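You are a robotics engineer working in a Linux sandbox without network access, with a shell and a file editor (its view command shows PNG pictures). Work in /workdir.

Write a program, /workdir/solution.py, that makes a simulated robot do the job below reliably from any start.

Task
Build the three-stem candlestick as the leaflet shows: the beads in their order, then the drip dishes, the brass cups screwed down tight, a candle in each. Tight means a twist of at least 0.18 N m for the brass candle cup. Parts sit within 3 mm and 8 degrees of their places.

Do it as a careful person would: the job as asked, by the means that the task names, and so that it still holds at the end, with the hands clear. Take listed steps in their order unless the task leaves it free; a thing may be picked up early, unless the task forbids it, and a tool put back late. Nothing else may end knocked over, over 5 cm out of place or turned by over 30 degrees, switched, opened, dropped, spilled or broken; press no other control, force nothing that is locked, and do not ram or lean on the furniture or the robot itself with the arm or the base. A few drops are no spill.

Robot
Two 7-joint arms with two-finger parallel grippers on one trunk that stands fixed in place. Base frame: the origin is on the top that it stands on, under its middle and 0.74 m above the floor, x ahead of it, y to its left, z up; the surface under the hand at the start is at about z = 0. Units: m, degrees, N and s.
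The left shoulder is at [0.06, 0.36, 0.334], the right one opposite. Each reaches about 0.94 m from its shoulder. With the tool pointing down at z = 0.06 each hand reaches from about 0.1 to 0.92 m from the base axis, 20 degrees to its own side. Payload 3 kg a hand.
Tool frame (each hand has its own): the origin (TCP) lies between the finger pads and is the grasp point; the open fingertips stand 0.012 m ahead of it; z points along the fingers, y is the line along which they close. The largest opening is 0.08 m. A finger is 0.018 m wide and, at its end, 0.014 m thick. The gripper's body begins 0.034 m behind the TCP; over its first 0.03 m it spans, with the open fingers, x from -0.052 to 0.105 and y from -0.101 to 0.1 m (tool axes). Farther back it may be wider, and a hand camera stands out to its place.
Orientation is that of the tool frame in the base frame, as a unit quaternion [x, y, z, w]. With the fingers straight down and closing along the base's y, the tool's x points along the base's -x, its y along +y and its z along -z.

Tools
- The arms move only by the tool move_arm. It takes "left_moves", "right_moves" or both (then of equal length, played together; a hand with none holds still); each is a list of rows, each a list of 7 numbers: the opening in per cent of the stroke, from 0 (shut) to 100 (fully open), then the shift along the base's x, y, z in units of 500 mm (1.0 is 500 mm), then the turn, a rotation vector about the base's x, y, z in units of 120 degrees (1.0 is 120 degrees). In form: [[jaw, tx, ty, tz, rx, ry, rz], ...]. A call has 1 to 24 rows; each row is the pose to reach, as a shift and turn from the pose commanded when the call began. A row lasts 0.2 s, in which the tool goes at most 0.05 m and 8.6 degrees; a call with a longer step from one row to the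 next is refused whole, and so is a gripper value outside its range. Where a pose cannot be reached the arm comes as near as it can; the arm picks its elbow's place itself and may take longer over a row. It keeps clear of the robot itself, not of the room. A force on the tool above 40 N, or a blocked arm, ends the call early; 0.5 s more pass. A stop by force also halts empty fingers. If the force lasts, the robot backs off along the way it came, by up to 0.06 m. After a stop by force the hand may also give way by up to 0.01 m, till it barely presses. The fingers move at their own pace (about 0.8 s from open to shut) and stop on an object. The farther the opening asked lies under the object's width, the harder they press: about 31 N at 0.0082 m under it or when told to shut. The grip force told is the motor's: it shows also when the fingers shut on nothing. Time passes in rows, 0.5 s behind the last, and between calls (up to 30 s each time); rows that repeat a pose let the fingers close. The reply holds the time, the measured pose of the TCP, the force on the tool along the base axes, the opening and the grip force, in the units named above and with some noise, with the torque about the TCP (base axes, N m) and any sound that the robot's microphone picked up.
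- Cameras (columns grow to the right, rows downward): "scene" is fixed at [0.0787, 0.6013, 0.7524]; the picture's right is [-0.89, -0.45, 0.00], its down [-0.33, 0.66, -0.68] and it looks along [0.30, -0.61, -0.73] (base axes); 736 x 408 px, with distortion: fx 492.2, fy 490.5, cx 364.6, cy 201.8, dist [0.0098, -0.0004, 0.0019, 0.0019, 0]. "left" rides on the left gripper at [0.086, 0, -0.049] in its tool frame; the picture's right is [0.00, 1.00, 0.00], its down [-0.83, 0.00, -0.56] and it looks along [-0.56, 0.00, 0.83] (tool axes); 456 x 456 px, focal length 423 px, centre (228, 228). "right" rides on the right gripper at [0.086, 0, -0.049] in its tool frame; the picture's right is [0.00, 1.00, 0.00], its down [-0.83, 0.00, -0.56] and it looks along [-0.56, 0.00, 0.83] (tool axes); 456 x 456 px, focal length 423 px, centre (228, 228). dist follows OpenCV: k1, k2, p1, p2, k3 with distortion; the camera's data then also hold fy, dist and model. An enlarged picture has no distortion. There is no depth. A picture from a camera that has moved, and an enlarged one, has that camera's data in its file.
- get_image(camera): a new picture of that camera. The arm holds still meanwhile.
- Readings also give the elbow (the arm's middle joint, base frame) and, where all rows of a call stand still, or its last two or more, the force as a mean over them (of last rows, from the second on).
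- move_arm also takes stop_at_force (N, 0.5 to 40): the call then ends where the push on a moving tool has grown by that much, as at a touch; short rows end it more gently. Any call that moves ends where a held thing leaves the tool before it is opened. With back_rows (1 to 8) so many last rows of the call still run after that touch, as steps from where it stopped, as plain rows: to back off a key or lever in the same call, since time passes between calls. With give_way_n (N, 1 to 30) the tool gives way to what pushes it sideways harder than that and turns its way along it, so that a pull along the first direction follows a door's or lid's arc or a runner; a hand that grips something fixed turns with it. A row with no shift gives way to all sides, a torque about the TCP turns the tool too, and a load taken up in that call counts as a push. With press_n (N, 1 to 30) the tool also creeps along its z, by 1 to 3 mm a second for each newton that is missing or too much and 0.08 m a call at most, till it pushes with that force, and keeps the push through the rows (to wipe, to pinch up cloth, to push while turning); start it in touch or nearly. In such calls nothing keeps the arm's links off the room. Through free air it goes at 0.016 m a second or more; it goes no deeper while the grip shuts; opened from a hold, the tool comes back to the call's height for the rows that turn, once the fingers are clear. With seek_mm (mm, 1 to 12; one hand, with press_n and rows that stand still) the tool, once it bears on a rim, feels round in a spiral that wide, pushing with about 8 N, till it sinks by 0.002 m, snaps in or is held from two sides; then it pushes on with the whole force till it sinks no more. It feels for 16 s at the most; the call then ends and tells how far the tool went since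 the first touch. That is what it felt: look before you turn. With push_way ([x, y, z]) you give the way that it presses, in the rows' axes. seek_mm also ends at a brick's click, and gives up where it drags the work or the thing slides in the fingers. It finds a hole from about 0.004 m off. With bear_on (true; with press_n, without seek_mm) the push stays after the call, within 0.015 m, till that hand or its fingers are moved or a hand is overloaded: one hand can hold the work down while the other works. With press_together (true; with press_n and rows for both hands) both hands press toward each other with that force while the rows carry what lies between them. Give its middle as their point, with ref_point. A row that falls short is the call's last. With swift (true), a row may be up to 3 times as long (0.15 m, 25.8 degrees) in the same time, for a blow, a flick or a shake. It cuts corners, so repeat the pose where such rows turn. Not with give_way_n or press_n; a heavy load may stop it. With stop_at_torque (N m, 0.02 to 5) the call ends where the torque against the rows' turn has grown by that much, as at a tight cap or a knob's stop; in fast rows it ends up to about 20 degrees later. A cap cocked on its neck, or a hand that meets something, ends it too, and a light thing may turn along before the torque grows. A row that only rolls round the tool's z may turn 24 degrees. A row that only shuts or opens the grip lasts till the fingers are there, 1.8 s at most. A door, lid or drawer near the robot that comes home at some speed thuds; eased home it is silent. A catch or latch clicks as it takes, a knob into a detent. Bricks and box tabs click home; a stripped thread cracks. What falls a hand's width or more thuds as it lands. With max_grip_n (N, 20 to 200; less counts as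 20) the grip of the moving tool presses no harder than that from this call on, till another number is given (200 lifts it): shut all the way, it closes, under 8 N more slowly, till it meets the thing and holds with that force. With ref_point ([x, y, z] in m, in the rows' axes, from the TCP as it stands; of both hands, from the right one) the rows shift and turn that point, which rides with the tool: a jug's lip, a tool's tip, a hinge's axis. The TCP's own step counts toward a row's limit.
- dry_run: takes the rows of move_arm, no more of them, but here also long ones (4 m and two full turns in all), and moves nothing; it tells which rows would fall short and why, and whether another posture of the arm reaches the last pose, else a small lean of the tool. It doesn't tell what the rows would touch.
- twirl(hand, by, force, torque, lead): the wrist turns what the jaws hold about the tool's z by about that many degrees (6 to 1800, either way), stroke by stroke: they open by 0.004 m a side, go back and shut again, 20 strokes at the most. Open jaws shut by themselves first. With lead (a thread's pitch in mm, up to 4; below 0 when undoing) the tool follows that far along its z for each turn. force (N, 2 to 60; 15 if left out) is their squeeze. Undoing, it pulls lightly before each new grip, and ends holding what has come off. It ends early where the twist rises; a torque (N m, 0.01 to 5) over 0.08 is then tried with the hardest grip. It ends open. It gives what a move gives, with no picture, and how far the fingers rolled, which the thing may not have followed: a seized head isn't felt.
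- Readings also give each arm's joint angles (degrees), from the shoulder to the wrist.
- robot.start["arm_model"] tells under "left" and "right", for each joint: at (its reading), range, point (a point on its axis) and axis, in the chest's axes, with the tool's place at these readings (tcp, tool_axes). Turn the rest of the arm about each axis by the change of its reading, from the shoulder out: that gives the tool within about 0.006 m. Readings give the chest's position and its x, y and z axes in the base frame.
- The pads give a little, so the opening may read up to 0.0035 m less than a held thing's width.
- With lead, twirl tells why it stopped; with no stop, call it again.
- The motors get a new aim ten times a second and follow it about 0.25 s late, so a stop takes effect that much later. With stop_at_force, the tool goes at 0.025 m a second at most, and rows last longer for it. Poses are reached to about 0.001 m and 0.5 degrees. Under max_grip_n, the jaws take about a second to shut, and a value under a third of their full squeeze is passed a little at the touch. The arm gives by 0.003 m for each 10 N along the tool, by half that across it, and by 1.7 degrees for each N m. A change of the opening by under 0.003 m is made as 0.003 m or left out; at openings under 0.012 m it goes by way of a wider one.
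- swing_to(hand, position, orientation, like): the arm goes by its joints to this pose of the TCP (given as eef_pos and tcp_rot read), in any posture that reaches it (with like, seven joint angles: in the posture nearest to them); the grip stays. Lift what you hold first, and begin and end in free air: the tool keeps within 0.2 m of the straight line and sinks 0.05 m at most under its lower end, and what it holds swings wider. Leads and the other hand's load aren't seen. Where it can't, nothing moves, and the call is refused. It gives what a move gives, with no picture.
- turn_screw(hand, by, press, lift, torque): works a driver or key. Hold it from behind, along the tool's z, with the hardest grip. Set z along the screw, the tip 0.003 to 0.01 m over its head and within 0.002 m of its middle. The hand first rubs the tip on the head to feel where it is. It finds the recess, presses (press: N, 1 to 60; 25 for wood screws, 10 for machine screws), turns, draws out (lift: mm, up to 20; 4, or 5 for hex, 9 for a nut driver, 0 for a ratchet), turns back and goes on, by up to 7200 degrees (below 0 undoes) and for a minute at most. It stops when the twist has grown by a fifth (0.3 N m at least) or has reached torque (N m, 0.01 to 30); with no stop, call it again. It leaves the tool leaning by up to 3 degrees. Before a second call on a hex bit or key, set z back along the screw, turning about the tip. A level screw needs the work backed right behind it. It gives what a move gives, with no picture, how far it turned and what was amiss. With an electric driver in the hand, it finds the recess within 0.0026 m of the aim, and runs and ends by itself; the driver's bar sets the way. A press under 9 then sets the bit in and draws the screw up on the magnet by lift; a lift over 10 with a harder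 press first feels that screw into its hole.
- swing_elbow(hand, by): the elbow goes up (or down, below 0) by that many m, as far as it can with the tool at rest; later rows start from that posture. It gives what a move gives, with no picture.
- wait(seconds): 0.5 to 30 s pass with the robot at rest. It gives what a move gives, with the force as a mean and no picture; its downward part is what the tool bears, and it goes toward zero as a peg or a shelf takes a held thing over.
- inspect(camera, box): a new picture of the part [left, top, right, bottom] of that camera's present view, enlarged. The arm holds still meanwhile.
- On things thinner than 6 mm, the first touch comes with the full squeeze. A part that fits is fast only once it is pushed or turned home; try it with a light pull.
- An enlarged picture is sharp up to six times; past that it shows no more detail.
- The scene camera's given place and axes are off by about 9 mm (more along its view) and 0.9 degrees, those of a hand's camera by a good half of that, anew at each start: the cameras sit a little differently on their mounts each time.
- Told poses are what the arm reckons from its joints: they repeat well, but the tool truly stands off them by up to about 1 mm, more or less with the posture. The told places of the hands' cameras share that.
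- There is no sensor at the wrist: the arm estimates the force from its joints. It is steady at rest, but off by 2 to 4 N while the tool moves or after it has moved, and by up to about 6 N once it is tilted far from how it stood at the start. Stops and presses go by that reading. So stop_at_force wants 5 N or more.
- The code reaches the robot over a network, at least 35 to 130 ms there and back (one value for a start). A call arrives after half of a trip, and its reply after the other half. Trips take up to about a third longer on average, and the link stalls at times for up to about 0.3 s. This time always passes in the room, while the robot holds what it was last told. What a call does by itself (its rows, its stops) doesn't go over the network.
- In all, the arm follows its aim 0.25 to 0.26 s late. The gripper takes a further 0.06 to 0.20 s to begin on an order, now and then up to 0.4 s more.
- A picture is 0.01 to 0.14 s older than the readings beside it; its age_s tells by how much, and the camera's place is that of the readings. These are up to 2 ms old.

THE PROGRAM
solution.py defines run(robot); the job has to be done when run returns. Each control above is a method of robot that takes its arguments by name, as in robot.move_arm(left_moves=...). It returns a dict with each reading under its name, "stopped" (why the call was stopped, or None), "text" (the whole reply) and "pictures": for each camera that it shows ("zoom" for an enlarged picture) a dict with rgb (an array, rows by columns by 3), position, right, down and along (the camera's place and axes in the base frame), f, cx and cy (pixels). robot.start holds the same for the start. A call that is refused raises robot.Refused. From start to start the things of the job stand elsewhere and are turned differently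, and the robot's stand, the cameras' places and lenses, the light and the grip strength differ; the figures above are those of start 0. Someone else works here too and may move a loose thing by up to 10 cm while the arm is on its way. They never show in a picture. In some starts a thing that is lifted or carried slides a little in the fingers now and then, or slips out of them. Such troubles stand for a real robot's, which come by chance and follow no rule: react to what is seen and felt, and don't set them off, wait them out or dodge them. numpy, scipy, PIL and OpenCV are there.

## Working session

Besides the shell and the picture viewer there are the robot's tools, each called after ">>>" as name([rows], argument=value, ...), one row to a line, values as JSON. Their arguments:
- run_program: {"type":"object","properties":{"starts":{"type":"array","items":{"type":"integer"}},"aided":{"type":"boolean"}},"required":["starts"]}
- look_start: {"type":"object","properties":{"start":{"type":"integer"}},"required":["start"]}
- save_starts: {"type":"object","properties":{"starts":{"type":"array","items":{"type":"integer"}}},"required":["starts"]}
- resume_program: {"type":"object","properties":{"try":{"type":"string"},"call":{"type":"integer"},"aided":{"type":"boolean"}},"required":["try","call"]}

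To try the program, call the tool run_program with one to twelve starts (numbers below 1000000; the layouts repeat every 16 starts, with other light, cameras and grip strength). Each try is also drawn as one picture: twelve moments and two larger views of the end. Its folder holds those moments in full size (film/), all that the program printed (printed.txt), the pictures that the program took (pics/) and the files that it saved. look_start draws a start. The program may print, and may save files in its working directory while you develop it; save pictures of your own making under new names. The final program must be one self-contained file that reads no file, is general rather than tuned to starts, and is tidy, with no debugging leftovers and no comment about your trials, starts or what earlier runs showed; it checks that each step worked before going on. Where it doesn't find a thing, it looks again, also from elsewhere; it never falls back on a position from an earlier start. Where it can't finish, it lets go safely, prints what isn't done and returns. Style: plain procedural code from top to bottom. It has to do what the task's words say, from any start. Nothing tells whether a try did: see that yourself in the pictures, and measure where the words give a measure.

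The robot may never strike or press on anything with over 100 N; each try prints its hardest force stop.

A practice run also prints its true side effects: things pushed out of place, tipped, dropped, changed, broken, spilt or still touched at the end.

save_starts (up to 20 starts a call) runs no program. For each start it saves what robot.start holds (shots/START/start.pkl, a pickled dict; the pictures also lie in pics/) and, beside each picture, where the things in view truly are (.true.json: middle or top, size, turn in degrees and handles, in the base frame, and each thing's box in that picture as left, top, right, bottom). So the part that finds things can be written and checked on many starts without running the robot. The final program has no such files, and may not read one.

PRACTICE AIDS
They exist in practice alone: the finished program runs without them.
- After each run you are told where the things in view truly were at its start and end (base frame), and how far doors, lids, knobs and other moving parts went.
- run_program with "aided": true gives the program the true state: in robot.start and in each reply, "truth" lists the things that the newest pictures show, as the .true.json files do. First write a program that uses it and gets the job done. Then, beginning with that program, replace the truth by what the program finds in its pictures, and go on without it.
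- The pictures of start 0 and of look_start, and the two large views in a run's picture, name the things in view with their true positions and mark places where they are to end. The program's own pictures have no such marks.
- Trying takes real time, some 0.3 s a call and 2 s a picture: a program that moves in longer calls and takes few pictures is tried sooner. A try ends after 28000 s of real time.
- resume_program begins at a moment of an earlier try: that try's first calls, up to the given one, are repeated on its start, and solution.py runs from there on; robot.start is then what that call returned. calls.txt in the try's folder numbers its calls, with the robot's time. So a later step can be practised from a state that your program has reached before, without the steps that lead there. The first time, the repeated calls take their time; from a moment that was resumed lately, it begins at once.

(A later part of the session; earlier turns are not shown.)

```bash
cd /workdir && cat src/a_head.py src/b_const.py src/b_kinds.py src/c_geom.py src/d_coll.py
```

```text
"""Build the three-stem candlestick: beads, drip dishes, screwed-on cups, candles.

The hand cameras are calibrated and the table is surveyed.  Every part is then
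measured by fitting its shape to enlarged pictures, stood upright if need be,
put on its stem and checked.  Lengths are in metres; poses are 4 x 4 matrices
in the base frame.
"""
import heapq

import cv2
import numpy as np
from scipy.optimize import least_squares
from scipy.spatial.transform import Rotation

HANDS = ("left", "right")
OTHER = {"left": "right", "right": "left"}
UP = np.array([0.0, 0.0, 1.0])
MM = 0.001

world = {}  # the robot, its last readings and all that has been measured


class Setback(Exception):
    """A step did not work out; the scene has to be looked at afresh."""


FULL_OPENING = 0.08
FAR_ENOUGH = 0.03   # gaps beyond this count as free
SWING_ROOM = 0.02   # room kept while the arm swings
READY = (0, -35, 0, 135, 0, 80, 0)    # joint angles, degrees
PARKED = (0, -80, 0, 120, 0, 80, 0)
CAMERA_MOUNT = np.array([[0, -0.829, -0.5592, 0.086], [1, 0, 0, 0], [0, -0.5592, 0.829, -0.049], [0, 0, 0, 1]])


def kind(outline, circles, colour, rounding, either_way=False):
    """A round part: its outline (radius, height) and the circles on it that show, in mm from its middle.

    A circle is (radius, height, end it is seen from, least cosine between that end and the line of sight).
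    """
    if either_way:
        outline = [(r, -z) for r, z in outline[::-1] if z] + outline
        circles = circles + [(r, -z, -end, least) for r, z, end, least in circles]
    outline, circles = np.array(outline) * MM, np.array(circles) * (MM, MM, 1, 1)
    return {"outline": outline, "circles": circles, "colour": colour, "either way": either_way,
            "radius": outline[:, 0].max(), "height": np.ptp(outline[:, 1]), "rounding": rounding * MM}


KINDS = {
    "green": kind([(18, 0), (17.7, 4.5), (16.8, 9), (15.3, 13.5), (13.5, 17)], [(13.5, 17, 1, 0.1), (6.2, 17, 1, 0.25)], "green", 5, True),
    "blue": kind([(21, 0), (20.6, 4), (19.4, 8), (17.2, 12), (13.6, 16)], [(6.2, 16, 1, 0.2)], "blue", 12, True),
    "purple": kind([(22, 0), (21.5, 3), (11.75, 16)], [(11.75, 16, 1, 0.1), (6.2, 16, 1, 0.25)], "purple", 12, True),
    "yellow": kind([(15, 0), (15, 14), (14, 15)], [(14, 15, 1, 0.1), (6.2, 15, 1, 0.25)], "yellow", 1, True),
    "orange": kind([(25, 0), (24.2, 4.5), (21.5, 8.5), (16, 11)], [(6.2, 11, 1, 0.25)], "orange", 8, True),
    "dish": kind([(22, -8), (27, -3), (27, 8)], [(27, 8, 1, 0.1), (24, 8, 1, 0.1), (4.7, -2, 1, 0.55), (4.7, -8, -1, 0.2)], "white", 2),
    "cup": kind([(13, -17), (14, -16), (14, 17)], [(11.5, 17, 1, 0.15), (14, 17, 1, 0.15), (5, -17, -1, 0.25)], "yellow", 1),
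    "candle": kind([(10, -41), (10, 25), (2, 35), (0.7, 41)], [(10, -41, -1, 0.2)], "red", 2),
    "tip": kind([(4, -9), (4, -1), (3, 0)], [(3, 0, 1, 0.1)], "yellow", 1),
}

# Typical colours as (log red/green, log blue/green).
COLOURS = {
    "green": [(-0.24, -0.3)], "blue": [(-0.24, 0.36)], "purple": [(0.38, 0.34)], "red": [(1.1, -0.17)],
    "orange": [(0.55, -0.72), (0.8, -1.05)], "yellow": [(0.08, -0.68), (0.22, -0.95), (0.42, -1.4)],
    "plain": [(0.0, -0.03), (0.1, -0.2), (0.17, -0.32), (0.32, -0.2), (0.29, -0.47)],
}

# ------------------------------------------------------------------ geometry

def unit(v):
    v = np.asarray(v, float)
    return v / np.maximum(np.linalg.norm(v, axis=-1, keepdims=True), 1e-12)


def angle_between(a, b):
    return np.degrees(np.arccos(np.clip(np.sum(unit(a) * unit(b), -1), -1, 1)))


def pose(position=(0, 0, 0), rotation=np.eye(3)):
    T = np.eye(4)
    T[:3, :3], T[:3, 3] = rotation, position
    return T


def turn(axis, degrees):
    return Rotation.from_rotvec(unit(axis) * np.radians(degrees)).as_matrix()


def shifted(T, shift):
    T = np.array(T)
    T[..., :3, 3] += shift
    return T


def backed(T, distance):
    """The tool pose drawn back along its own fingers."""
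    return shifted(T, -distance * T[..., :3, 2])


def apply(T, points):
    return points @ np.swapaxes(T[..., :3, :3], -1, -2) + T[..., None, :3, 3]


def upright_to(axis):
    """The least rotation that takes z to the axis."""
    hinge = np.cross(UP, axis)
    return turn(hinge if np.linalg.norm(hinge) > 1e-9 else (1, 0, 0), angle_between(UP, axis))


def tool_rotation(yaw, lean=0.0):
    """Fingers down, turned by yaw; a positive lean raises the camera's side."""
    return turn(UP, yaw) @ turn((0, 1, 0), lean) @ np.diag([-1.0, 1.0, -1.0])


# ---------------------------------------------------------------- kinematics

def read_arm(start, hand):
    model = start["arm_model"][hand]
    chest = pose(start["chest position"], np.array(start["chest axes"]).T)
    tool = pose(model["tcp"], Rotation.from_matrix(np.array(model["tool_axes"]).T).as_matrix())
    return {"at": np.radians(model["at"]), "range": np.radians(model["range"]),
            "point": apply(chest, np.array(model["point"])),
            "axis": unit(np.array(model["axis"]) @ chest[:3, :3].T), "tool": chest @ tool}


def forward(hand, postures):
    """Tool poses, joint points and joint axes for a batch of postures."""
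    arm = world["arms"][hand]
    postures = np.atleast_2d(postures)
    T = np.tile(np.eye(4), (len(postures), 1, 1))
    points, axes = [], []
    for j in range(7):
        points.append(T[:, :3, :3] @ arm["point"][j] + T[:, :3, 3])
        axes.append(T[:, :3, :3] @ arm["axis"][j])
        K = np.cross(np.eye(3), arm["axis"][j])
        by = (postures[:, j] - arm["at"][j])[:, None, None]
        T[:, :3, :3] = T[:, :3, :3] @ (np.eye(3) + np.sin(by) * K + (1 - np.cos(by)) * (K @ K))
        T[:, :3, 3] = points[-1] - T[:, :3, :3] @ arm["point"][j]
    return T @ arm["tool"], np.stack(points, 1), np.stack(axes, 1)


def strain(hand, postures):
    """How awkward the postures are (near a limit, elbow or wrist twisted), with its gradient."""
    low, high = world["arms"][hand]["range"].T
    near_low, near_high = np.exp((low - postures) / 0.12), np.exp((postures - high) / 0.12)
    twist = np.array([0.02, 0.03, 0.15, 0.0, 0.08, 0.0, 0.0])
    cost = (near_low + near_high + twist * postures ** 2).sum(-1)
    return cost, (near_high - near_low) / 0.12 + 2 * twist * postures


def inverse(hand, poses, postures, relax=0):
    """Postures for the poses, from the given ones; the first `relax` steps also ease the strain."""
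    low, high = world["arms"][hand]["range"].T
    q = np.array(postures, float)
    for step in range(relax + 14):
        T, points, axes = forward(hand, q)
        twist = Rotation.from_matrix(poses[:, :3, :3] @ np.swapaxes(T[:, :3, :3], 1, 2)).as_rotvec()
        error = np.hstack([poses[:, :3, 3] - T[:, :3, 3], 0.3 * twist])
        J = np.concatenate([np.cross(axes, T[:, None, :3, 3] - points), 0.3 * axes], 2)
        ease = np.clip(-0.5 * strain(hand, q)[1], -0.15, 0.15) * (step < relax)
        wanted = error[..., None] - np.swapaxes(J, 1, 2) @ ease[..., None]
        change = ease + (J @ np.linalg.solve(np.swapaxes(J, 1, 2) @ J + 3e-4 * np.eye(6), wanted))[..., 0]
        change /= np.maximum(1, np.abs(change).max(1, keepdims=True) / 0.4)
        q = np.clip(q + change, low + 0.04, high - 0.04)
    return q, np.linalg.norm(error, axis=1) < 0.5 * MM


def first_guesses(hand, poses):
    """Several starting postures for each pose: the elbow to either side, the wrist roughly rolled."""
    arm = world["arms"][hand]
    out = poses[:, :3, 3] - 0.2 * poses[:, :3, 2] - arm["point"][0]
    bearing = np.arctan2(out[:, 1], out[:, 0]) * arm["axis"][0, 2]
    far = np.clip((np.hypot(out[:, 0], out[:, 1]) - 0.3) / 0.45, 0, 1)
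    guesses = []
    for elbow, wrist in ((0, 0), (0.8, 0), (-0.8, 0), (0, 1.5), (0, -1.5)):
        q = np.zeros((len(poses), 7))
        q[:, 0], q[:, 2], q[:, 4] = bearing - elbow, elbow, wrist
        q[:, 1], q[:, 3], q[:, 5] = -0.1 + far, 2.7 - 1.5 * far, 0.8
        T, _, axes = forward(hand, q)
        has, wants = T[:, :3, 1], poses[:, :3, 1]
        roll = np.arctan2(np.sum(np.cross(has, wants) * axes[:, 6], 1), np.sum(has * wants, 1))
        middle = arm["range"][6].mean()
        q[:, 6] = (roll - middle + np.pi) % (2 * np.pi) - np.pi + middle
        guesses.append(q)
    return np.stack(guesses, 1)


# ---------------------------------------------------------------- collisions

def box(T, half, rounding=0.0):
    return {"pose": T, "half": np.array(half, float) - rounding, "rounding": rounding}


def cylinder(centre, axis, radius, half_length, rounding=0.0):
    return box(pose(centre, upright_to(axis)), (radius, half_length), rounding)


def capsule(a, b, radius):
    a, b = np.asarray(a, float), np.asarray(b, float)
    return cylinder((a + b) / 2, b - a, radius, np.linalg.norm(b - a) / 2 + radius, radius)


def distance_to(shape, points):
    local = np.abs((points - shape["pose"][:3, 3]) @ shape["pose"][:3, :3])
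    if len(shape["half"]) == 2:
        local = np.stack([np.hypot(local[..., 0], local[..., 1]), local[..., 2]], -1)
    over = local - shape["half"]
    outside = np.sqrt(np.sum(np.maximum(over, 0) ** 2, -1))
    return outside + np.minimum(over.max(-1), 0) - shape["rounding"]


def clearance(balls, shapes):
    """The least gap, up to FAR_ENOUGH, between each set of balls (x, y, z, radius) and the shapes."""
    centres = balls[..., :3].mean(1)
    spread = (np.linalg.norm(balls[..., :3] - centres[:, None], axis=-1) + balls[..., 3]).max(1)
    gaps = np.full(len(balls), FAR_ENOUGH)
    for shape in shapes:
        near = np.flatnonzero(distance_to(shape, centres) - spread < gaps)
        if len(near):
            gap = distance_to(shape, balls[near, :, :3]) - balls[near, :, 3]
            gaps[near] = np.minimum(gaps[near], gap.min(1))
    return gaps


def box_skin(low, high, step, margin):
    """Balls all over the faces of a box."""
    ticks = [np.linspace(a, b, int(np.ceil((b - a) / step)) + 1) for a, b in zip(low, high)]
    grid = np.stack(np.meshgrid(*ticks), -1).reshape(-1, 3)
    skin = grid[(np.isclose(grid, low) | np.isclose(grid, high)).any(1)]
    return np.column_stack([skin, np.full(len(skin), margin)])


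def gripper_balls(opening):
    """The fingers and the gripper's body, in the tool frame, as separate sets of balls."""
    finger = box_skin((-0.009, 0, -0.034), (0.009, 0.014, 0.012), 0.008, 0.001)
    finger[:, 1] += opening / 2 + np.clip(-finger[:, 2] - 0.004, 0, 0.03) * 0.45 * (finger[:, 1] > 0)
    camera = box_skin((-0.014, -0.015, -0.028), (0.014, 0.015, 0.002), 0.015, 0.004)
    camera[:, :3] = apply(CAMERA_MOUNT @ pose(rotation=turn(UP, 90)), camera[:, :3]) + (0.0, 0, -0.004)
    return [np.vstack([finger, finger * (1, -1, 1, 1)]),
            box_skin((-0.018, -0.1, -0.06), (0.018, 0.1, -0.035), 0.013, 0.005),
            np.vstack([camera, box_skin((-0.052, -0.018, -0.082), (-0.03, 0.018, -0.044), 0.013, 0.004),
                       [(x, 0, -0.1 + 0.33 * (x - 0.03), 0.012) for x in (0.04, 0.055, 0.07)]]),
            np.array([(0, y, z, 0.032) for y in np.linspace(-0.08, 0.08, 7) for z in (-0.08, -0.115)]
                     + [(0, 0, z, 0.055) for z in (-0.145, -0.18, -0.215, -0.25)])]


def part_balls(name, grip):
    """A held part in the tool frame; grip is its pose there."""
    ring = np.radians(np.arange(0, 360, 30))
    skin = np.array([(r * np.cos(a), r * np.sin(a), z) for r, z in KINDS[name]["outline"] for a in ring])
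    return np.column_stack([apply(grip, skin), np.zeros(len(skin))])


def tool_clearance(poses, ball_sets, shapes):
    gaps = np.full(len(poses), FAR_ENOUGH)
    for balls in ball_sets:
        free = np.flatnonzero(gaps > -0.002)
        radii = np.broadcast_to(balls[:, 3:], (len(free), len(balls), 1))
        placed = np.concatenate([apply(poses[free], balls[:, :3]), radii], 2)
        gaps[free] = np.minimum(gaps[free], clearance(placed, shapes))
    return gaps


def link_balls(hand, postures):
    """The arm from above the shoulder to the wrist."""
    _, point, axis = forward(hand, postures)
    along = unit(np.sum((point[:, 4] - point[:, 3]) * axis[:, 4], 1, keepdims=True) * axis[:, 4])
    balls = [(point[:, 1] + t * (point[:, 2] - point[:, 1]), 0.07) for t in (0.7, 0.9)]
    balls += [(point[:, 3] + side * axis[:, 3], 0.07) for side in (-0.05, 0.05)]
    balls += [(point[:, 4] - back * along, 0.07) for back in (0.32, 0.25)]
    balls += [(point[:, 4] - back * along + side * axis[:, 5], radius)
              for back in (0.17, 0.09, 0.0) for side, radius in ((0.0, 0.062), (0.07, 0.06))]
    return np.stack([np.column_stack([c, np.full(len(c), r)]) for c, r in balls], 1)


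def robot_shapes(hand):
    """What the hand has to keep clear of on the robot itself: trunk, both pedestals, the other arm."""
    shapes = [capsule((0, 0, 0), (0, 0, 0.9), 0.04), box(pose((0, 0, 0.0)), (0.085, 0.045, 0.05)),
              box(pose((0, 0, 0.95)), (0.13, 0.15, 0.15))]
    for side in HANDS:
        shoulder = world["arms"][side]["point"][0]
        foot = shoulder * (1, 1, 0)
        shapes += [capsule(foot, shoulder, 0.075), capsule(foot + (-0.09, 0, 0.04), foot + (-0.02, 0, 0.04), 0.08),
                   box(pose(foot + (-0.04, 0, 0)), (0.115, 0.096, 0.03), 0.02)]
    T, point, axis = (v[0] for v in forward(OTHER[hand], posture(OTHER[hand])))
    shapes += [capsule(point[1] - 0.06 * axis[1], point[1] + 0.06 * axis[1], 0.08),
               capsule(point[1], point[2], 0.085), capsule(point[3], point[4], 0.11),
               capsule(point[4], T[:3, 3] - 0.07 * T[:3, 2], 0.13)]
    return shapes


def part_shape(part):
    shape = KINDS[part["kind"]]
    return cylinder(part["centre"], part["axis"], shape["radius"], shape["height"] / 2, shape["rounding"])


def obstacles(hand, without=()):
    parts = [part_shape(p) for p in world["parts"] if not any(p is skipped for skipped in without)]
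    return robot_shapes(hand) + world["room"] + stand_shapes() + parts


def postures_for(hand, poses, shapes):
    """The easiest clear posture for each pose, and its strain (infinite where there is none)."""
    guesses = first_guesses(hand, poses)
    count = guesses.shape[1]
    q, reached = inverse(hand, np.repeat(poses, count, 0), guesses.reshape(-1, 7), relax=26)
    cost = np.where(reached, strain(hand, q)[0], np.inf)
    gaps = clearance(link_balls(hand, q[reached]), shapes)
    cost[reached] += np.where(gaps > 0, 20 * (FAR_ENOUGH - gaps), np.inf)
    best = cost.reshape(-1, count).argmin(1) + count * np.arange(len(poses))
    return q[best], cost[best]
```

```bash
cd /workdir && cat src/e_move.py src/f_view.py
```

```text
# -------------------------------------------------------------------- motion

def call(control, **arguments):
    """Use a control of the robot and keep its readings."""
    reply = getattr(world["robot"], control)(**arguments)
    if "t" in reply:
        world["readings"] = reply
    return reply


def tool_pose(hand):
    readings = world["readings"]
    return pose(readings[hand + "_eef_pos"], Rotation.from_quat(readings[hand + "_tcp_rot"]).as_matrix())


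def posture(hand):
    return np.radians(world["readings"][hand + "_joint angles"])


def grip_width(hand):
    return world["readings"][hand + "_grip_width"]


def rows_through(hand, poses):
    now = tool_pose(hand)
    jaw = 100 * world["opening"][hand] / FULL_OPENING
    twists = Rotation.from_matrix(poses[:, :3, :3] @ now[:3, :3].T).as_rotvec(degrees=True)
    rows = np.column_stack([np.full(len(poses), jaw), (poses[:, :3, 3] - now[:3, 3]) / 0.5, twists / 120])
    return {hand + "_moves": rows.tolist()}


def move(hand, poses, **options):
    """Take the tool through the poses, one a row; tell why the move stopped, if it did."""
    return call("move_arm", **rows_through(hand, poses), **options)["stopped"]


def line(start, end, step):
    shift = end[:3, 3] - start[:3, 3]
    twist = Rotation.from_matrix(end[:3, :3] @ start[:3, :3].T).as_rotvec()
    count = int(np.clip(np.ceil(max(np.linalg.norm(shift) / step, np.linalg.norm(twist) / 0.1)), 1, 24))
    return np.array([pose(start[:3, 3] + t * shift, Rotation.from_rotvec(t * twist).as_matrix() @ start[:3, :3])
                     for t in np.arange(1, count + 1) / count])


def slide(hand, T, step=0.02, **options):
    return move(hand, line(tool_pose(hand), T, step), **options)


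def set_jaws(hand, opening, **options):
    world["opening"][hand] = float(np.clip(opening, 0, FULL_OPENING))
    slide(hand, tool_pose(hand), **options)


def carried_balls(hand):
    held = world["held"]
    load = [part_balls(held["part"]["kind"], held["grip"])] if held and held["hand"] == hand else []
    return gripper_balls(grip_width(hand)) + load


def path_gaps(hand, start, end, shapes):
    """Tool places, and gaps to the shapes, while the joints go straight from one posture to the other."""
    t = np.linspace(0, 1, 4 + int(np.abs(end - start).sum() / 0.06))
    path = start + t[:, None] * (end - start)
    T = forward(hand, path)[0]
    gaps = np.minimum(tool_clearance(T, carried_balls(hand), shapes), clearance(link_balls(hand, path), shapes))
    return T[:, :3, 3], gaps


def path_is_clear(hand, start, end, shapes):
    """The way may be as narrow as its ends are, but has to widen away from them."""
    places, gaps = path_gaps(hand, start, end, shapes)
    from_start, from_end = (np.linalg.norm(places - places[i], axis=1) for i in (0, -1))
    needed = np.minimum(gaps[0] + 0.1 * from_start, gaps[-1] + 0.1 * from_end) - 0.002
    return (gaps >= np.minimum(needed, SWING_ROOM)).all()


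def waypoints(hand, start, goal):
    """Postures to travel by: above both ends, above the middle, and drawn in toward the shoulder."""
    ends = np.array([start, (start + goal) / 2, goal])
    poses = forward(hand, ends)[0]
    rises = (0.03, 0.07, 0.13, 0.22)
    above, reached = inverse(hand, np.concatenate([shifted(poses, rise * UP) for rise in rises]), np.tile(ends, (len(rises), 1)))
    drawn_in = [(q[0] + q[2], lift, 0, elbow, 0, np.radians(180) - lift - elbow, q[6])
                for q in ends for lift, elbow in np.radians([(-35, 135), (-25, 155), (-5, 140)])]
    return [start, goal] + list(above[reached]) + list(np.array(drawn_in))


def find_route(hand, goal, shapes):
    """The quickest clear chain of postures that leads to the goal, or None."""
    nodes = np.array(waypoints(hand, posture(hand), goal))
    seconds = 0.8 + np.degrees(np.abs(nodes[:, None] - nodes)).max(2) / 42
    seconds += 4 * np.linalg.norm(forward(hand, nodes)[0][:, None, :3, 3] - forward(hand, nodes)[0][:, :3, 3], axis=2)
    queue, settled = [(0, 0, [0])], set()
    while queue:
        _, spent, chain = heapq.heappop(queue)
        last = chain[-1]
        if last in settled or (last and not path_is_clear(hand, nodes[chain[-2]], nodes[last], shapes)):
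            continue
        if last == 1:
            return nodes[chain[1:]]
        settled.add(last)
        for other in set(range(len(nodes))) - settled:
            cost = spent + seconds[last, other]
            heapq.heappush(queue, (cost + (other != 1) * seconds[other, 1], cost, chain + [other]))
    return None


def swing(hand, q):
    T = forward(hand, q)[0][0]
    return call("swing_to", hand=hand, position=T[:3, 3].tolist(), like=np.degrees(q).tolist(),
                orientation=Rotation.from_matrix(T[:3, :3]).as_quat().tolist())["stopped"]


def follow(hand, q):
    """Lead the tool, row by row, the way it would go if the joints went straight to the posture."""
    start = posture(hand)
    path = forward(hand, start + np.linspace(0, 1, 200)[:, None] * (q - start))[0]
    shifts = np.linalg.norm(np.diff(path[:, :3, 3], axis=0), axis=1)
    twists = Rotation.from_matrix(path[1:, :3, :3] @ np.swapaxes(path[:-1, :3, :3], 1, 2)).magnitude()
    progress = np.cumsum(np.maximum(shifts / 0.035, np.degrees(twists) / 6))
    marks = np.linspace(0, progress[-1], int(progress[-1]) + 2)[1:]
    path = path[1 + np.minimum(np.searchsorted(progress, marks), len(progress) - 1)]
    for first in range(0, len(path), 24):
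        stopped = move(hand, path[first:first + 24])
        if stopped:
            return stopped
    return None


def go_leg(hand, q):
    """Swing where the joints' way is roomy and plain; close to the robot itself, or leaning back, use rows."""
    places, gaps = path_gaps(hand, posture(hand), q, robot_shapes(hand))
    astray = np.linalg.norm(np.cross(places - places[0], unit(places[-1] - places[0])), axis=1).max()
    sinks = places[[0, -1], 2].min() - places[:, 2].min()
    if gaps.min() >= FAR_ENOUGH and astray < 0.16 and sinks < 0.04 and places[:, 2].max() < 0.55:
        try:
            return swing(hand, q)
        except world["robot"].Refused:
            pass
    return follow(hand, q)


def travel(hand, goal):
    """Bring the arm to a posture through free air; tell whether it got there."""
    held = world["held"]
    shapes = obstacles(hand, [held["part"]] if held else [])
    route = find_route(hand, goal, shapes)
    for q in [] if route is None else route:
        stopped = go_leg(hand, q)
        if stopped:
            raise Setback(f"the {hand} arm was stopped on its way: {stopped}")
    return route is not None


def take_turn(hand):
    """Lean the other arm back, out of this one's way, and bring this one forward."""
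    for side, wanted in ((OTHER[hand], PARKED), (hand, READY)):
        if (tool_pose(side)[2, 3] > 0.55) != (wanted is PARKED):
            for stage in (READY, wanted):
                q = np.radians(stage)
                q[6] = np.clip(posture(side)[6], -2, 0.5)
                if np.abs(q - posture(side)).max() > 0.1 and not travel(side, q):
                    raise Setback(f"the {side} arm found no way")



# ------------------------------------------------------------------ pictures

def picture(hand, region=None):
    """A picture of the hand's camera, or a region of it enlarged."""
    reply = call("inspect", camera=hand, box=region) if region else call("get_image", camera=hand)
    data = reply["pictures"]["zoom" if region else hand]
    axes = Rotation.from_matrix(np.column_stack([data["right"], data["down"], data["along"]])).as_matrix()
    return {"hand": hand, "rgb": data["rgb"], "told": pose(data["position"], axes), "f": data["f"],
            "middle": np.array([data["cx"], data["cy"]]) - 0.5, "tool": tool_pose(hand), "opening": grip_width(hand)}


def camera_pose(view):
    return view["told"] @ world["mount error"][view["hand"]]


def project(view, points):
    T = camera_pose(view)
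    local = (points - T[:3, 3]) @ T[:3, :3]
    return view["middle"] + view["f"] * local[..., :2] / np.maximum(local[..., 2:], 1e-3)


def rays(view, pixels):
    flat = (np.asarray(pixels, float) - view["middle"]) / view["f"]
    return unit(np.concatenate([flat, np.ones_like(flat[..., :1])], -1) @ camera_pose(view)[:3, :3].T)


def at_height(view, pixels, height):
    """Where the pixels' rays meet a level plane."""
    eye, along = camera_pose(view)[:3, 3], rays(view, pixels)
    return eye + along * (height - eye[2]) / np.minimum(along[..., 2:], -1e-3)


def close_up(wide, point, reach):
    """An enlarged picture of what lies within reach of a point; None if that is out of view."""
    size = wide["rgb"].shape[0]
    middle = project(wide, point)
    if not (0 < middle.min() and middle.max() < size):
        return None
    half = int(np.clip(reach * wide["f"] / np.linalg.norm(point - wide["told"][:3, 3]), size / 12, size / 2 - 1))
    left, top = (int(v) for v in np.clip(middle - half, 0, size - 2 * half))
    return picture(wide["hand"], [left, top, left + 2 * half, top + 2 * half])


def look_at(hand, target, distance, wish):
    """A picture of the target from where `wish`, a cost of the viewing direction, is low; None if there is no way."""
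    turns = np.array([tool_rotation(yaw, lean) for yaw in range(0, 360, 20) for lean in (-15, 0, 18, 34, 52)])
    directions = turns @ CAMERA_MOUNT[:3, 2]
    poses = np.array([pose(target - distance * d - R @ CAMERA_MOUNT[:3, 3], R) for R, d in zip(turns, directions)])
    shapes = obstacles(hand)
    sight = target - np.linspace(0.05, distance, 16)[:, None] * directions[:, None]
    blocked = clearance(np.concatenate([sight, np.full((len(sight), 16, 1), 0.012)], 2), shapes) < 0
    free = np.flatnonzero(tool_clearance(poses, carried_balls(hand), shapes) > 0.015)
    if len(free) == 0:
        return None
    q, cost = postures_for(hand, poses[free], shapes)
    cost += (wish(directions) + 2 * blocked)[free] + 0.15 * np.abs(q - posture(hand)).max(1)
    for i in np.argsort(cost)[:4]:
        if np.isfinite(cost[i]) and travel(hand, q[i]):
            return picture(hand)
    return None


def from_above(directions):
    return angle_between(directions, -UP) / 12


def unlike(views):
    """The wish for a slanting view from another side than those so far."""
    def wish(directions):
        cost = np.abs(angle_between(directions, -UP) - 34) / 25
        for view in views:
            cost += np.clip(58 - angle_between(directions, view["told"][:3, 2]), 0, None) ** 2 / 900
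        return cost
    return wish
```

```bash
cd /workdir && cat src/g_fit.py dev/stub.py dev/data.py dev/t3.py dev/build.sh
```

```text
# ------------------------------------------------------------ fitting shapes

def tints(rgb, blur):
    """Brightness, redness and blueness of each pixel, as logarithms."""
    light = np.log(cv2.GaussianBlur(rgb.astype(np.float32), (0, 0), blur) + 8)
    return light - light[..., 1:2] * np.float32([1, 0, 1])


def likeness(tint, colour):
    """How far, from 0 to 1, each pixel is of that colour."""
    def distance(names):
        return np.min([np.hypot(tint[..., 0] - u, tint[..., 2] - v) for name in names for u, v in COLOURS[name]], 0)
    if colour == "white":
        bright = tint[..., 1] - np.percentile(tint[::4, ::4, 1], 97)
        return np.clip(1.15 + bright / 0.7, 0, 1) * np.clip(2.5 - np.hypot(tint[..., 0], tint[..., 2]) / 0.2, 0, 1)
    return np.clip(0.5 + (distance(set(COLOURS) - {colour}) - distance([colour])) / 0.2, 0, 1)


def in_sight(view, pixels):
    """Whether the pixels lie in the picture and are not hidden by the fingers."""
    along = rays(view, pixels) @ view["tool"][:3, :3]
    eye = apply(np.linalg.inv(view["tool"]), camera_pose(view)[None, :3, 3])[0]
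    hidden = np.zeros(pixels.shape[:-1], bool)
    for x in (0.009, -0.009):
        meets = eye + along * (x - eye[0]) / np.minimum(along[..., :1], -1e-3)
        beside = np.abs(meets[..., 1]) - view["opening"] / 2
        hidden |= (meets[..., 2] < 0.0135) & (beside > -0.001) & (beside < 0.024)
    return ~hidden & (pixels > 1).all(-1) & (pixels < view["rgb"].shape[0] - 2).all(-1)


def across(axes):
    """Two directions square to each axis and to each other."""
    first = unit(np.cross(axes, (0.36, 0.8, 0.48)))
    return first, np.cross(axes, first)


def fan(axes, count):
    angles = np.linspace(0, 2 * np.pi, count, endpoint=False)[:, None]
    first, second = across(axes)
    return np.cos(angles) * first[:, None] + np.sin(angles) * second[:, None]


def outline_points(shape, centres, axes, eye, count=48):
    """Evenly spaced points on the outline that each posed shape has from the eye, and the outward normals."""
    sight, axes = (centres - eye)[:, None], axes[:, None]
    sideways = fan(unit(sight[:, 0]), 36)
    normals = sideways
    for _ in range(2):
        along = np.sum(normals * axes, -1, keepdims=True)
        extent = np.sqrt(1 - np.minimum(along ** 2, 1)) * shape["outline"][:, 0] + along * shape["outline"][:, 1]
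        corner, outward = shape["outline"][extent.argmax(-1)], unit(normals - along * axes)
        normals = unit(sideways - sight * extent.max(-1, keepdims=True) / np.sum(sight ** 2, -1, keepdims=True))
    corners = corner[..., :1] * outward + corner[..., 1:] * axes
    sides = np.roll(corners, -1, 1) - corners
    normals = np.cross(sides, sight + corners)
    lengths = np.linalg.norm(normals, axis=-1) + 1e-12
    ends = np.cumsum(lengths, 1)
    marks = ends[:, -1:] * (np.arange(count) + 0.5) / count
    side = (np.arange(len(ends))[:, None], (ends[:, None] < marks[..., None]).sum(-1))
    share = 1 - (ends[side] - marks) / lengths[side]
    return centres[:, None] + corners[side] + share[..., None] * sides[side], unit(normals[side])


def edge_points(shape, centres, axes, eye):
    """Points, normals and weights of all edges in sight: first the outline, then the circles."""
    points, normals = ([v] for v in outline_points(shape, centres, axes, eye))
    weights = [np.ones(points[0].shape[:2])]
    spokes = fan(axes, 20)
    for radius, height, end, least in shape["circles"]:
        ring = centres[:, None] + height * axes[:, None] + radius * spokes
        points.append(ring)
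        normals.append(unit(np.cross(np.cross(axes[:, None], spokes), ring - eye)))
        facing = end * np.sum(unit(eye - ring) * axes[:, None], -1)
        weights.append(np.clip((facing - least) / 0.15, 0, 1))
    return np.hstack(points), np.hstack(normals), np.hstack(weights)


def find_edges(view, layers, points, normals, reach):
    """How far along each normal, within reach, the picture has its edge, and how plain that edge is (0 to 1)."""
    pixels = project(view, points)
    steps = np.linspace(-1.2, 1.2, 13, dtype=np.float32)
    stride = (project(view, points + reach * normals) - pixels).astype(np.float32)
    probes = (pixels.astype(np.float32)[..., None, :] + steps[:, None] * stride[..., None, :]).reshape(len(points), -1, 2)
    seen = cv2.remap(layers, probes, None, cv2.INTER_LINEAR, borderMode=cv2.BORDER_REPLICATE).reshape(*points.shape[:2], 13, 4)
    change = seen[..., :-2, :] - seen[..., 2:, :]
    contrast = np.sqrt(np.sum(change[..., :3] ** 2, -1))
    strength = contrast / (contrast + 0.07)
    strength[:, :48] *= 0.35 + 0.65 * np.clip(2 * change[:, :48, :, 3], -0.3, 1)
    liked = strength * (1 - 0.3 * steps[1:-1] ** 2)
    best = liked.argmax(-1)[..., None]
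    near = contrast ** 2 * (np.abs(np.arange(11) - best) <= 1) + 1e-9
    offsets = reach * (near * steps[1:-1]).sum(-1) / near.sum(-1)
    return offsets, np.take_along_axis(strength, best, -1)[..., 0], in_sight(view, pixels)


def fit(name, views, centres, axes, give, reaches=(8, 4, 2, 1.2)):
    """Fit the shape to the pictures from each first guess; return the centres, axes and scores, best first.

    `give` is how freely (x, y, z in m, axis in radians) a fit may leave its guess; `reaches` are in mm.
    """
    shape = KINDS[name]
    centres, axes = (np.array(v, float) for v in np.broadcast_arrays(np.atleast_2d(centres), np.atleast_2d(axes)))
    stiffness = (1.5 * MM / np.array([*give[:3], give[3], give[3], give[3]])) ** 2
    moved = np.zeros((len(centres), 6))
    for reach in np.array(reaches) * MM:
        stacks = []
        for view in views:
            tint = tints(view["rgb"], max(0.6, 0.13 * reach * view["f"] / np.linalg.norm(centres[0] - view["told"][:3, 3])))
            stacks.append(np.dstack([tint, likeness(tint, shape["colour"])]).astype(np.float32))
        for _ in range(3):
            normal_matrix, pull, support, counted = np.diag(stiffness), -stiffness * moved, 0, 1e-6
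            for view, layers in zip(views, stacks):
                points, normals, weights = edge_points(shape, centres, axes, camera_pose(view)[:3, 3])
                offsets, strength, seen = find_edges(view, layers, points, normals, reach)
                weights = weights * seen
                support = support + (weights * (strength / (1 + (offsets / max(0.4 * reach, 0.7 * MM)) ** 2) - 0.3)).sum(1)
                counted = counted + seen[:, :48].sum(1)
                weights = weights * strength ** 2 / (1 + (offsets / (0.5 * reach)) ** 2)
                slopes = np.concatenate([normals, np.cross(points - centres[:, None], normals)], -1)
                normal_matrix = normal_matrix + np.swapaxes(slopes * weights[..., None], 1, 2) @ slopes
                pull = pull + np.sum(slopes * (weights * offsets)[..., None], 1)
            step = np.linalg.solve(normal_matrix + np.diag([0.1] * 3 + [3e-5] * 3), pull[..., None])[..., 0]
            centres, axes, moved = centres + step[:, :3], unit(axes + np.cross(step[:, 3:], axes)), moved + step
        scores = support / np.maximum(counted, 16)
        keep = np.argsort(-scores)[:max(len(scores) // 2, 24)]
        centres, axes, moved, scores = centres[keep], axes[keep], moved[keep], scores[keep]
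    return centres, axes, scores
def kind_of(n):
    for k in ('cup','dish','green','blue','purple','yellow','orange d'):
        if k in n: return k.split()[0]
    return 'candle' if n=='red candle' else None
def stand_shapes():
    b=world['base']
    return [box(pose(b+(0,0,.027)),(.045,.13,.015))]+[capsule(b+(0,y,0),b+(0,y,z-.004),.006) for y,z in((-.09,.122),(0,.14),(.09,.122))]
def setup(robot,things=None):
    s=robot.start
    world.update(robot=robot,readings=s,arms={h:read_arm(s,h) for h in HANDS},opening={h:.08 for h in HANDS},held=None)
    T=things or s['truth']
    world['parts']=[dict(kind=kind_of(o['name']),centre=np.array(o['centre']),axis=UP.copy(),tilt=o['tilt']) for o in T if kind_of(o['name'])]
    c=np.mean([p['centre'] for p in world['parts'] if p['kind']=='candle'],0)
    b=world['base']=np.array([c[0]+.105,c[1]+.225,0])
    world['room']=[box(pose((0,0,-.5)),(3,3,.5)),box(pose(b+(-.03,0,0)),(.15,.32,.012)),box(pose(b+(.86,0,0)),(.5,3,3)),box(pose(b+(.74,0,1.25)),(.5,3,.5)),box(pose(b+(0,-1.19,0)),(3,.5,3)),
       box(pose(b+(.135,0,0),turn((0,1,0),30))@pose((.05,0,.155)),(.05,.24,.155)),box(pose(b+(-.105,-.225,.02)),(.02,.075,.008))]
import pickle,cv2,glob,numpy as np
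RUNS=sorted(glob.glob('/workdir/runs/018*/data.pkl')+glob.glob('/workdir/runs/019*/data.pkl'))
def load(f):
    D=pickle.load(open(f,'rb'))
    for e in D['data']: e['rgb']=cv2.imdecode(e['rgb'],1)
    D['name']=f.split('/')[-2]
    return D
bgr=lambda v: v['rgb'][...,::-1].copy()
def draw(g,view,name,c,a,im=None,col=(0,0,255)):
    im=bgr(view) if im is None else im
    P,N,W=g['edge_points'](g['KINDS'][name],np.array([c]),np.array([a]),g['camera_pose'](view)[:3,3])
    uv=g['project'](view,P[0]); ok=g['in_sight'](view,uv)
    for p,w,o in zip(uv,W[0],ok):
        if w>0: cv2.circle(im,tuple(int(v) for v in (p*8).round()),14,col if o else (255,255,0),-1,cv2.LINE_AA,3)
    return im
from data import *
from mont import mont
import time
exec(open('dev/lib.py').read())
np.set_printoptions(precision=2,suppress=True,linewidth=200)
def delta(x): return pose(x[:3]*MM,Rotation.from_rotvec(x[3:6],degrees=True).as_matrix())
ims=[];cal={}
for f in RUNS:
    D=load(f); d=D['data']; b=D['base']; world['mount error']={h:np.eye(4) for h in HANDS}
    tips=np.array([b+(0,y,z) for y,z in((-.09,.122),(0,.14),(.09,.122))])
    E={}
    for h in HANDS:
        obs=[]
        for e in d:
            if e['tag']=='tip' and e['hand']==h:
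                g=np.array([(x,y,0) for x in np.arange(-3,4) for y in np.arange(-3,4)])*.004
                t=time.time(); c,a,s=fit('tip',[e],tips[e['tip']]+g,UP,(.02,.02,1e-5,1e-4),(3,1.5,.8)); t=time.time()-t
                obs.append((e,project(e,c[0]),s[0]))
                e['fit']=c[0]
                if 0 and len(ims)<60 and f in RUNS[:2]: ims.append(draw(globals(),e,'tip',c[0],a[0])[98:358,98:358]); cv2.putText(ims[-1],f'{s[0]:.2f}',(3,14),0,.6,(255,255,255))
        def miss(x):
            world['mount error'][h]=delta(x); P=apply(pose(b+(x[6]*MM,x[7]*MM,0),turn(UP,x[8])),tips-b)
            return np.concatenate([(project(e,P[e['tip']])-uv)*np.linalg.norm(P[e['tip']]-e['told'][:3,3])/e['f']/MM/.4 for e,uv,s in obs]+[x[:6]/(4,4,4,.5,.5,.5)])
        r=least_squares(miss,np.zeros(9),loss='soft_l1'); m=miss(r.x)[:-6]*.4
        for (e,uv,sc),mm in zip(obs,m.reshape(-1,2)):
            if np.abs(mm).max()>.7: keepE=world['mount error'][h]; world['mount error'][h]=np.eye(4); ims.append(draw(globals(),e,'tip',e['fit'],UP)); world['mount error'][h]=keepE
        print(D['name'],h,len(obs),r.x,'rms',m.std().round(2),'max',np.abs(m).max().round(2),'minscore',min(o[2] for o in obs).round(2),round(t,2)); E[h]=delta(r.x); world['mount error'][h]=np.eye(4)
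    cal[D['name']]=E
pickle.dump(cal,open('dev/cal.pkl','wb'))
mont(ims,'view/a.png',5,300) if ims else 0
#!/bin/bash
# usage: build.sh out extra-files...
cd /workdir; out=$1; shift; cat src/[a-y]_*.py "$@" > $out
```

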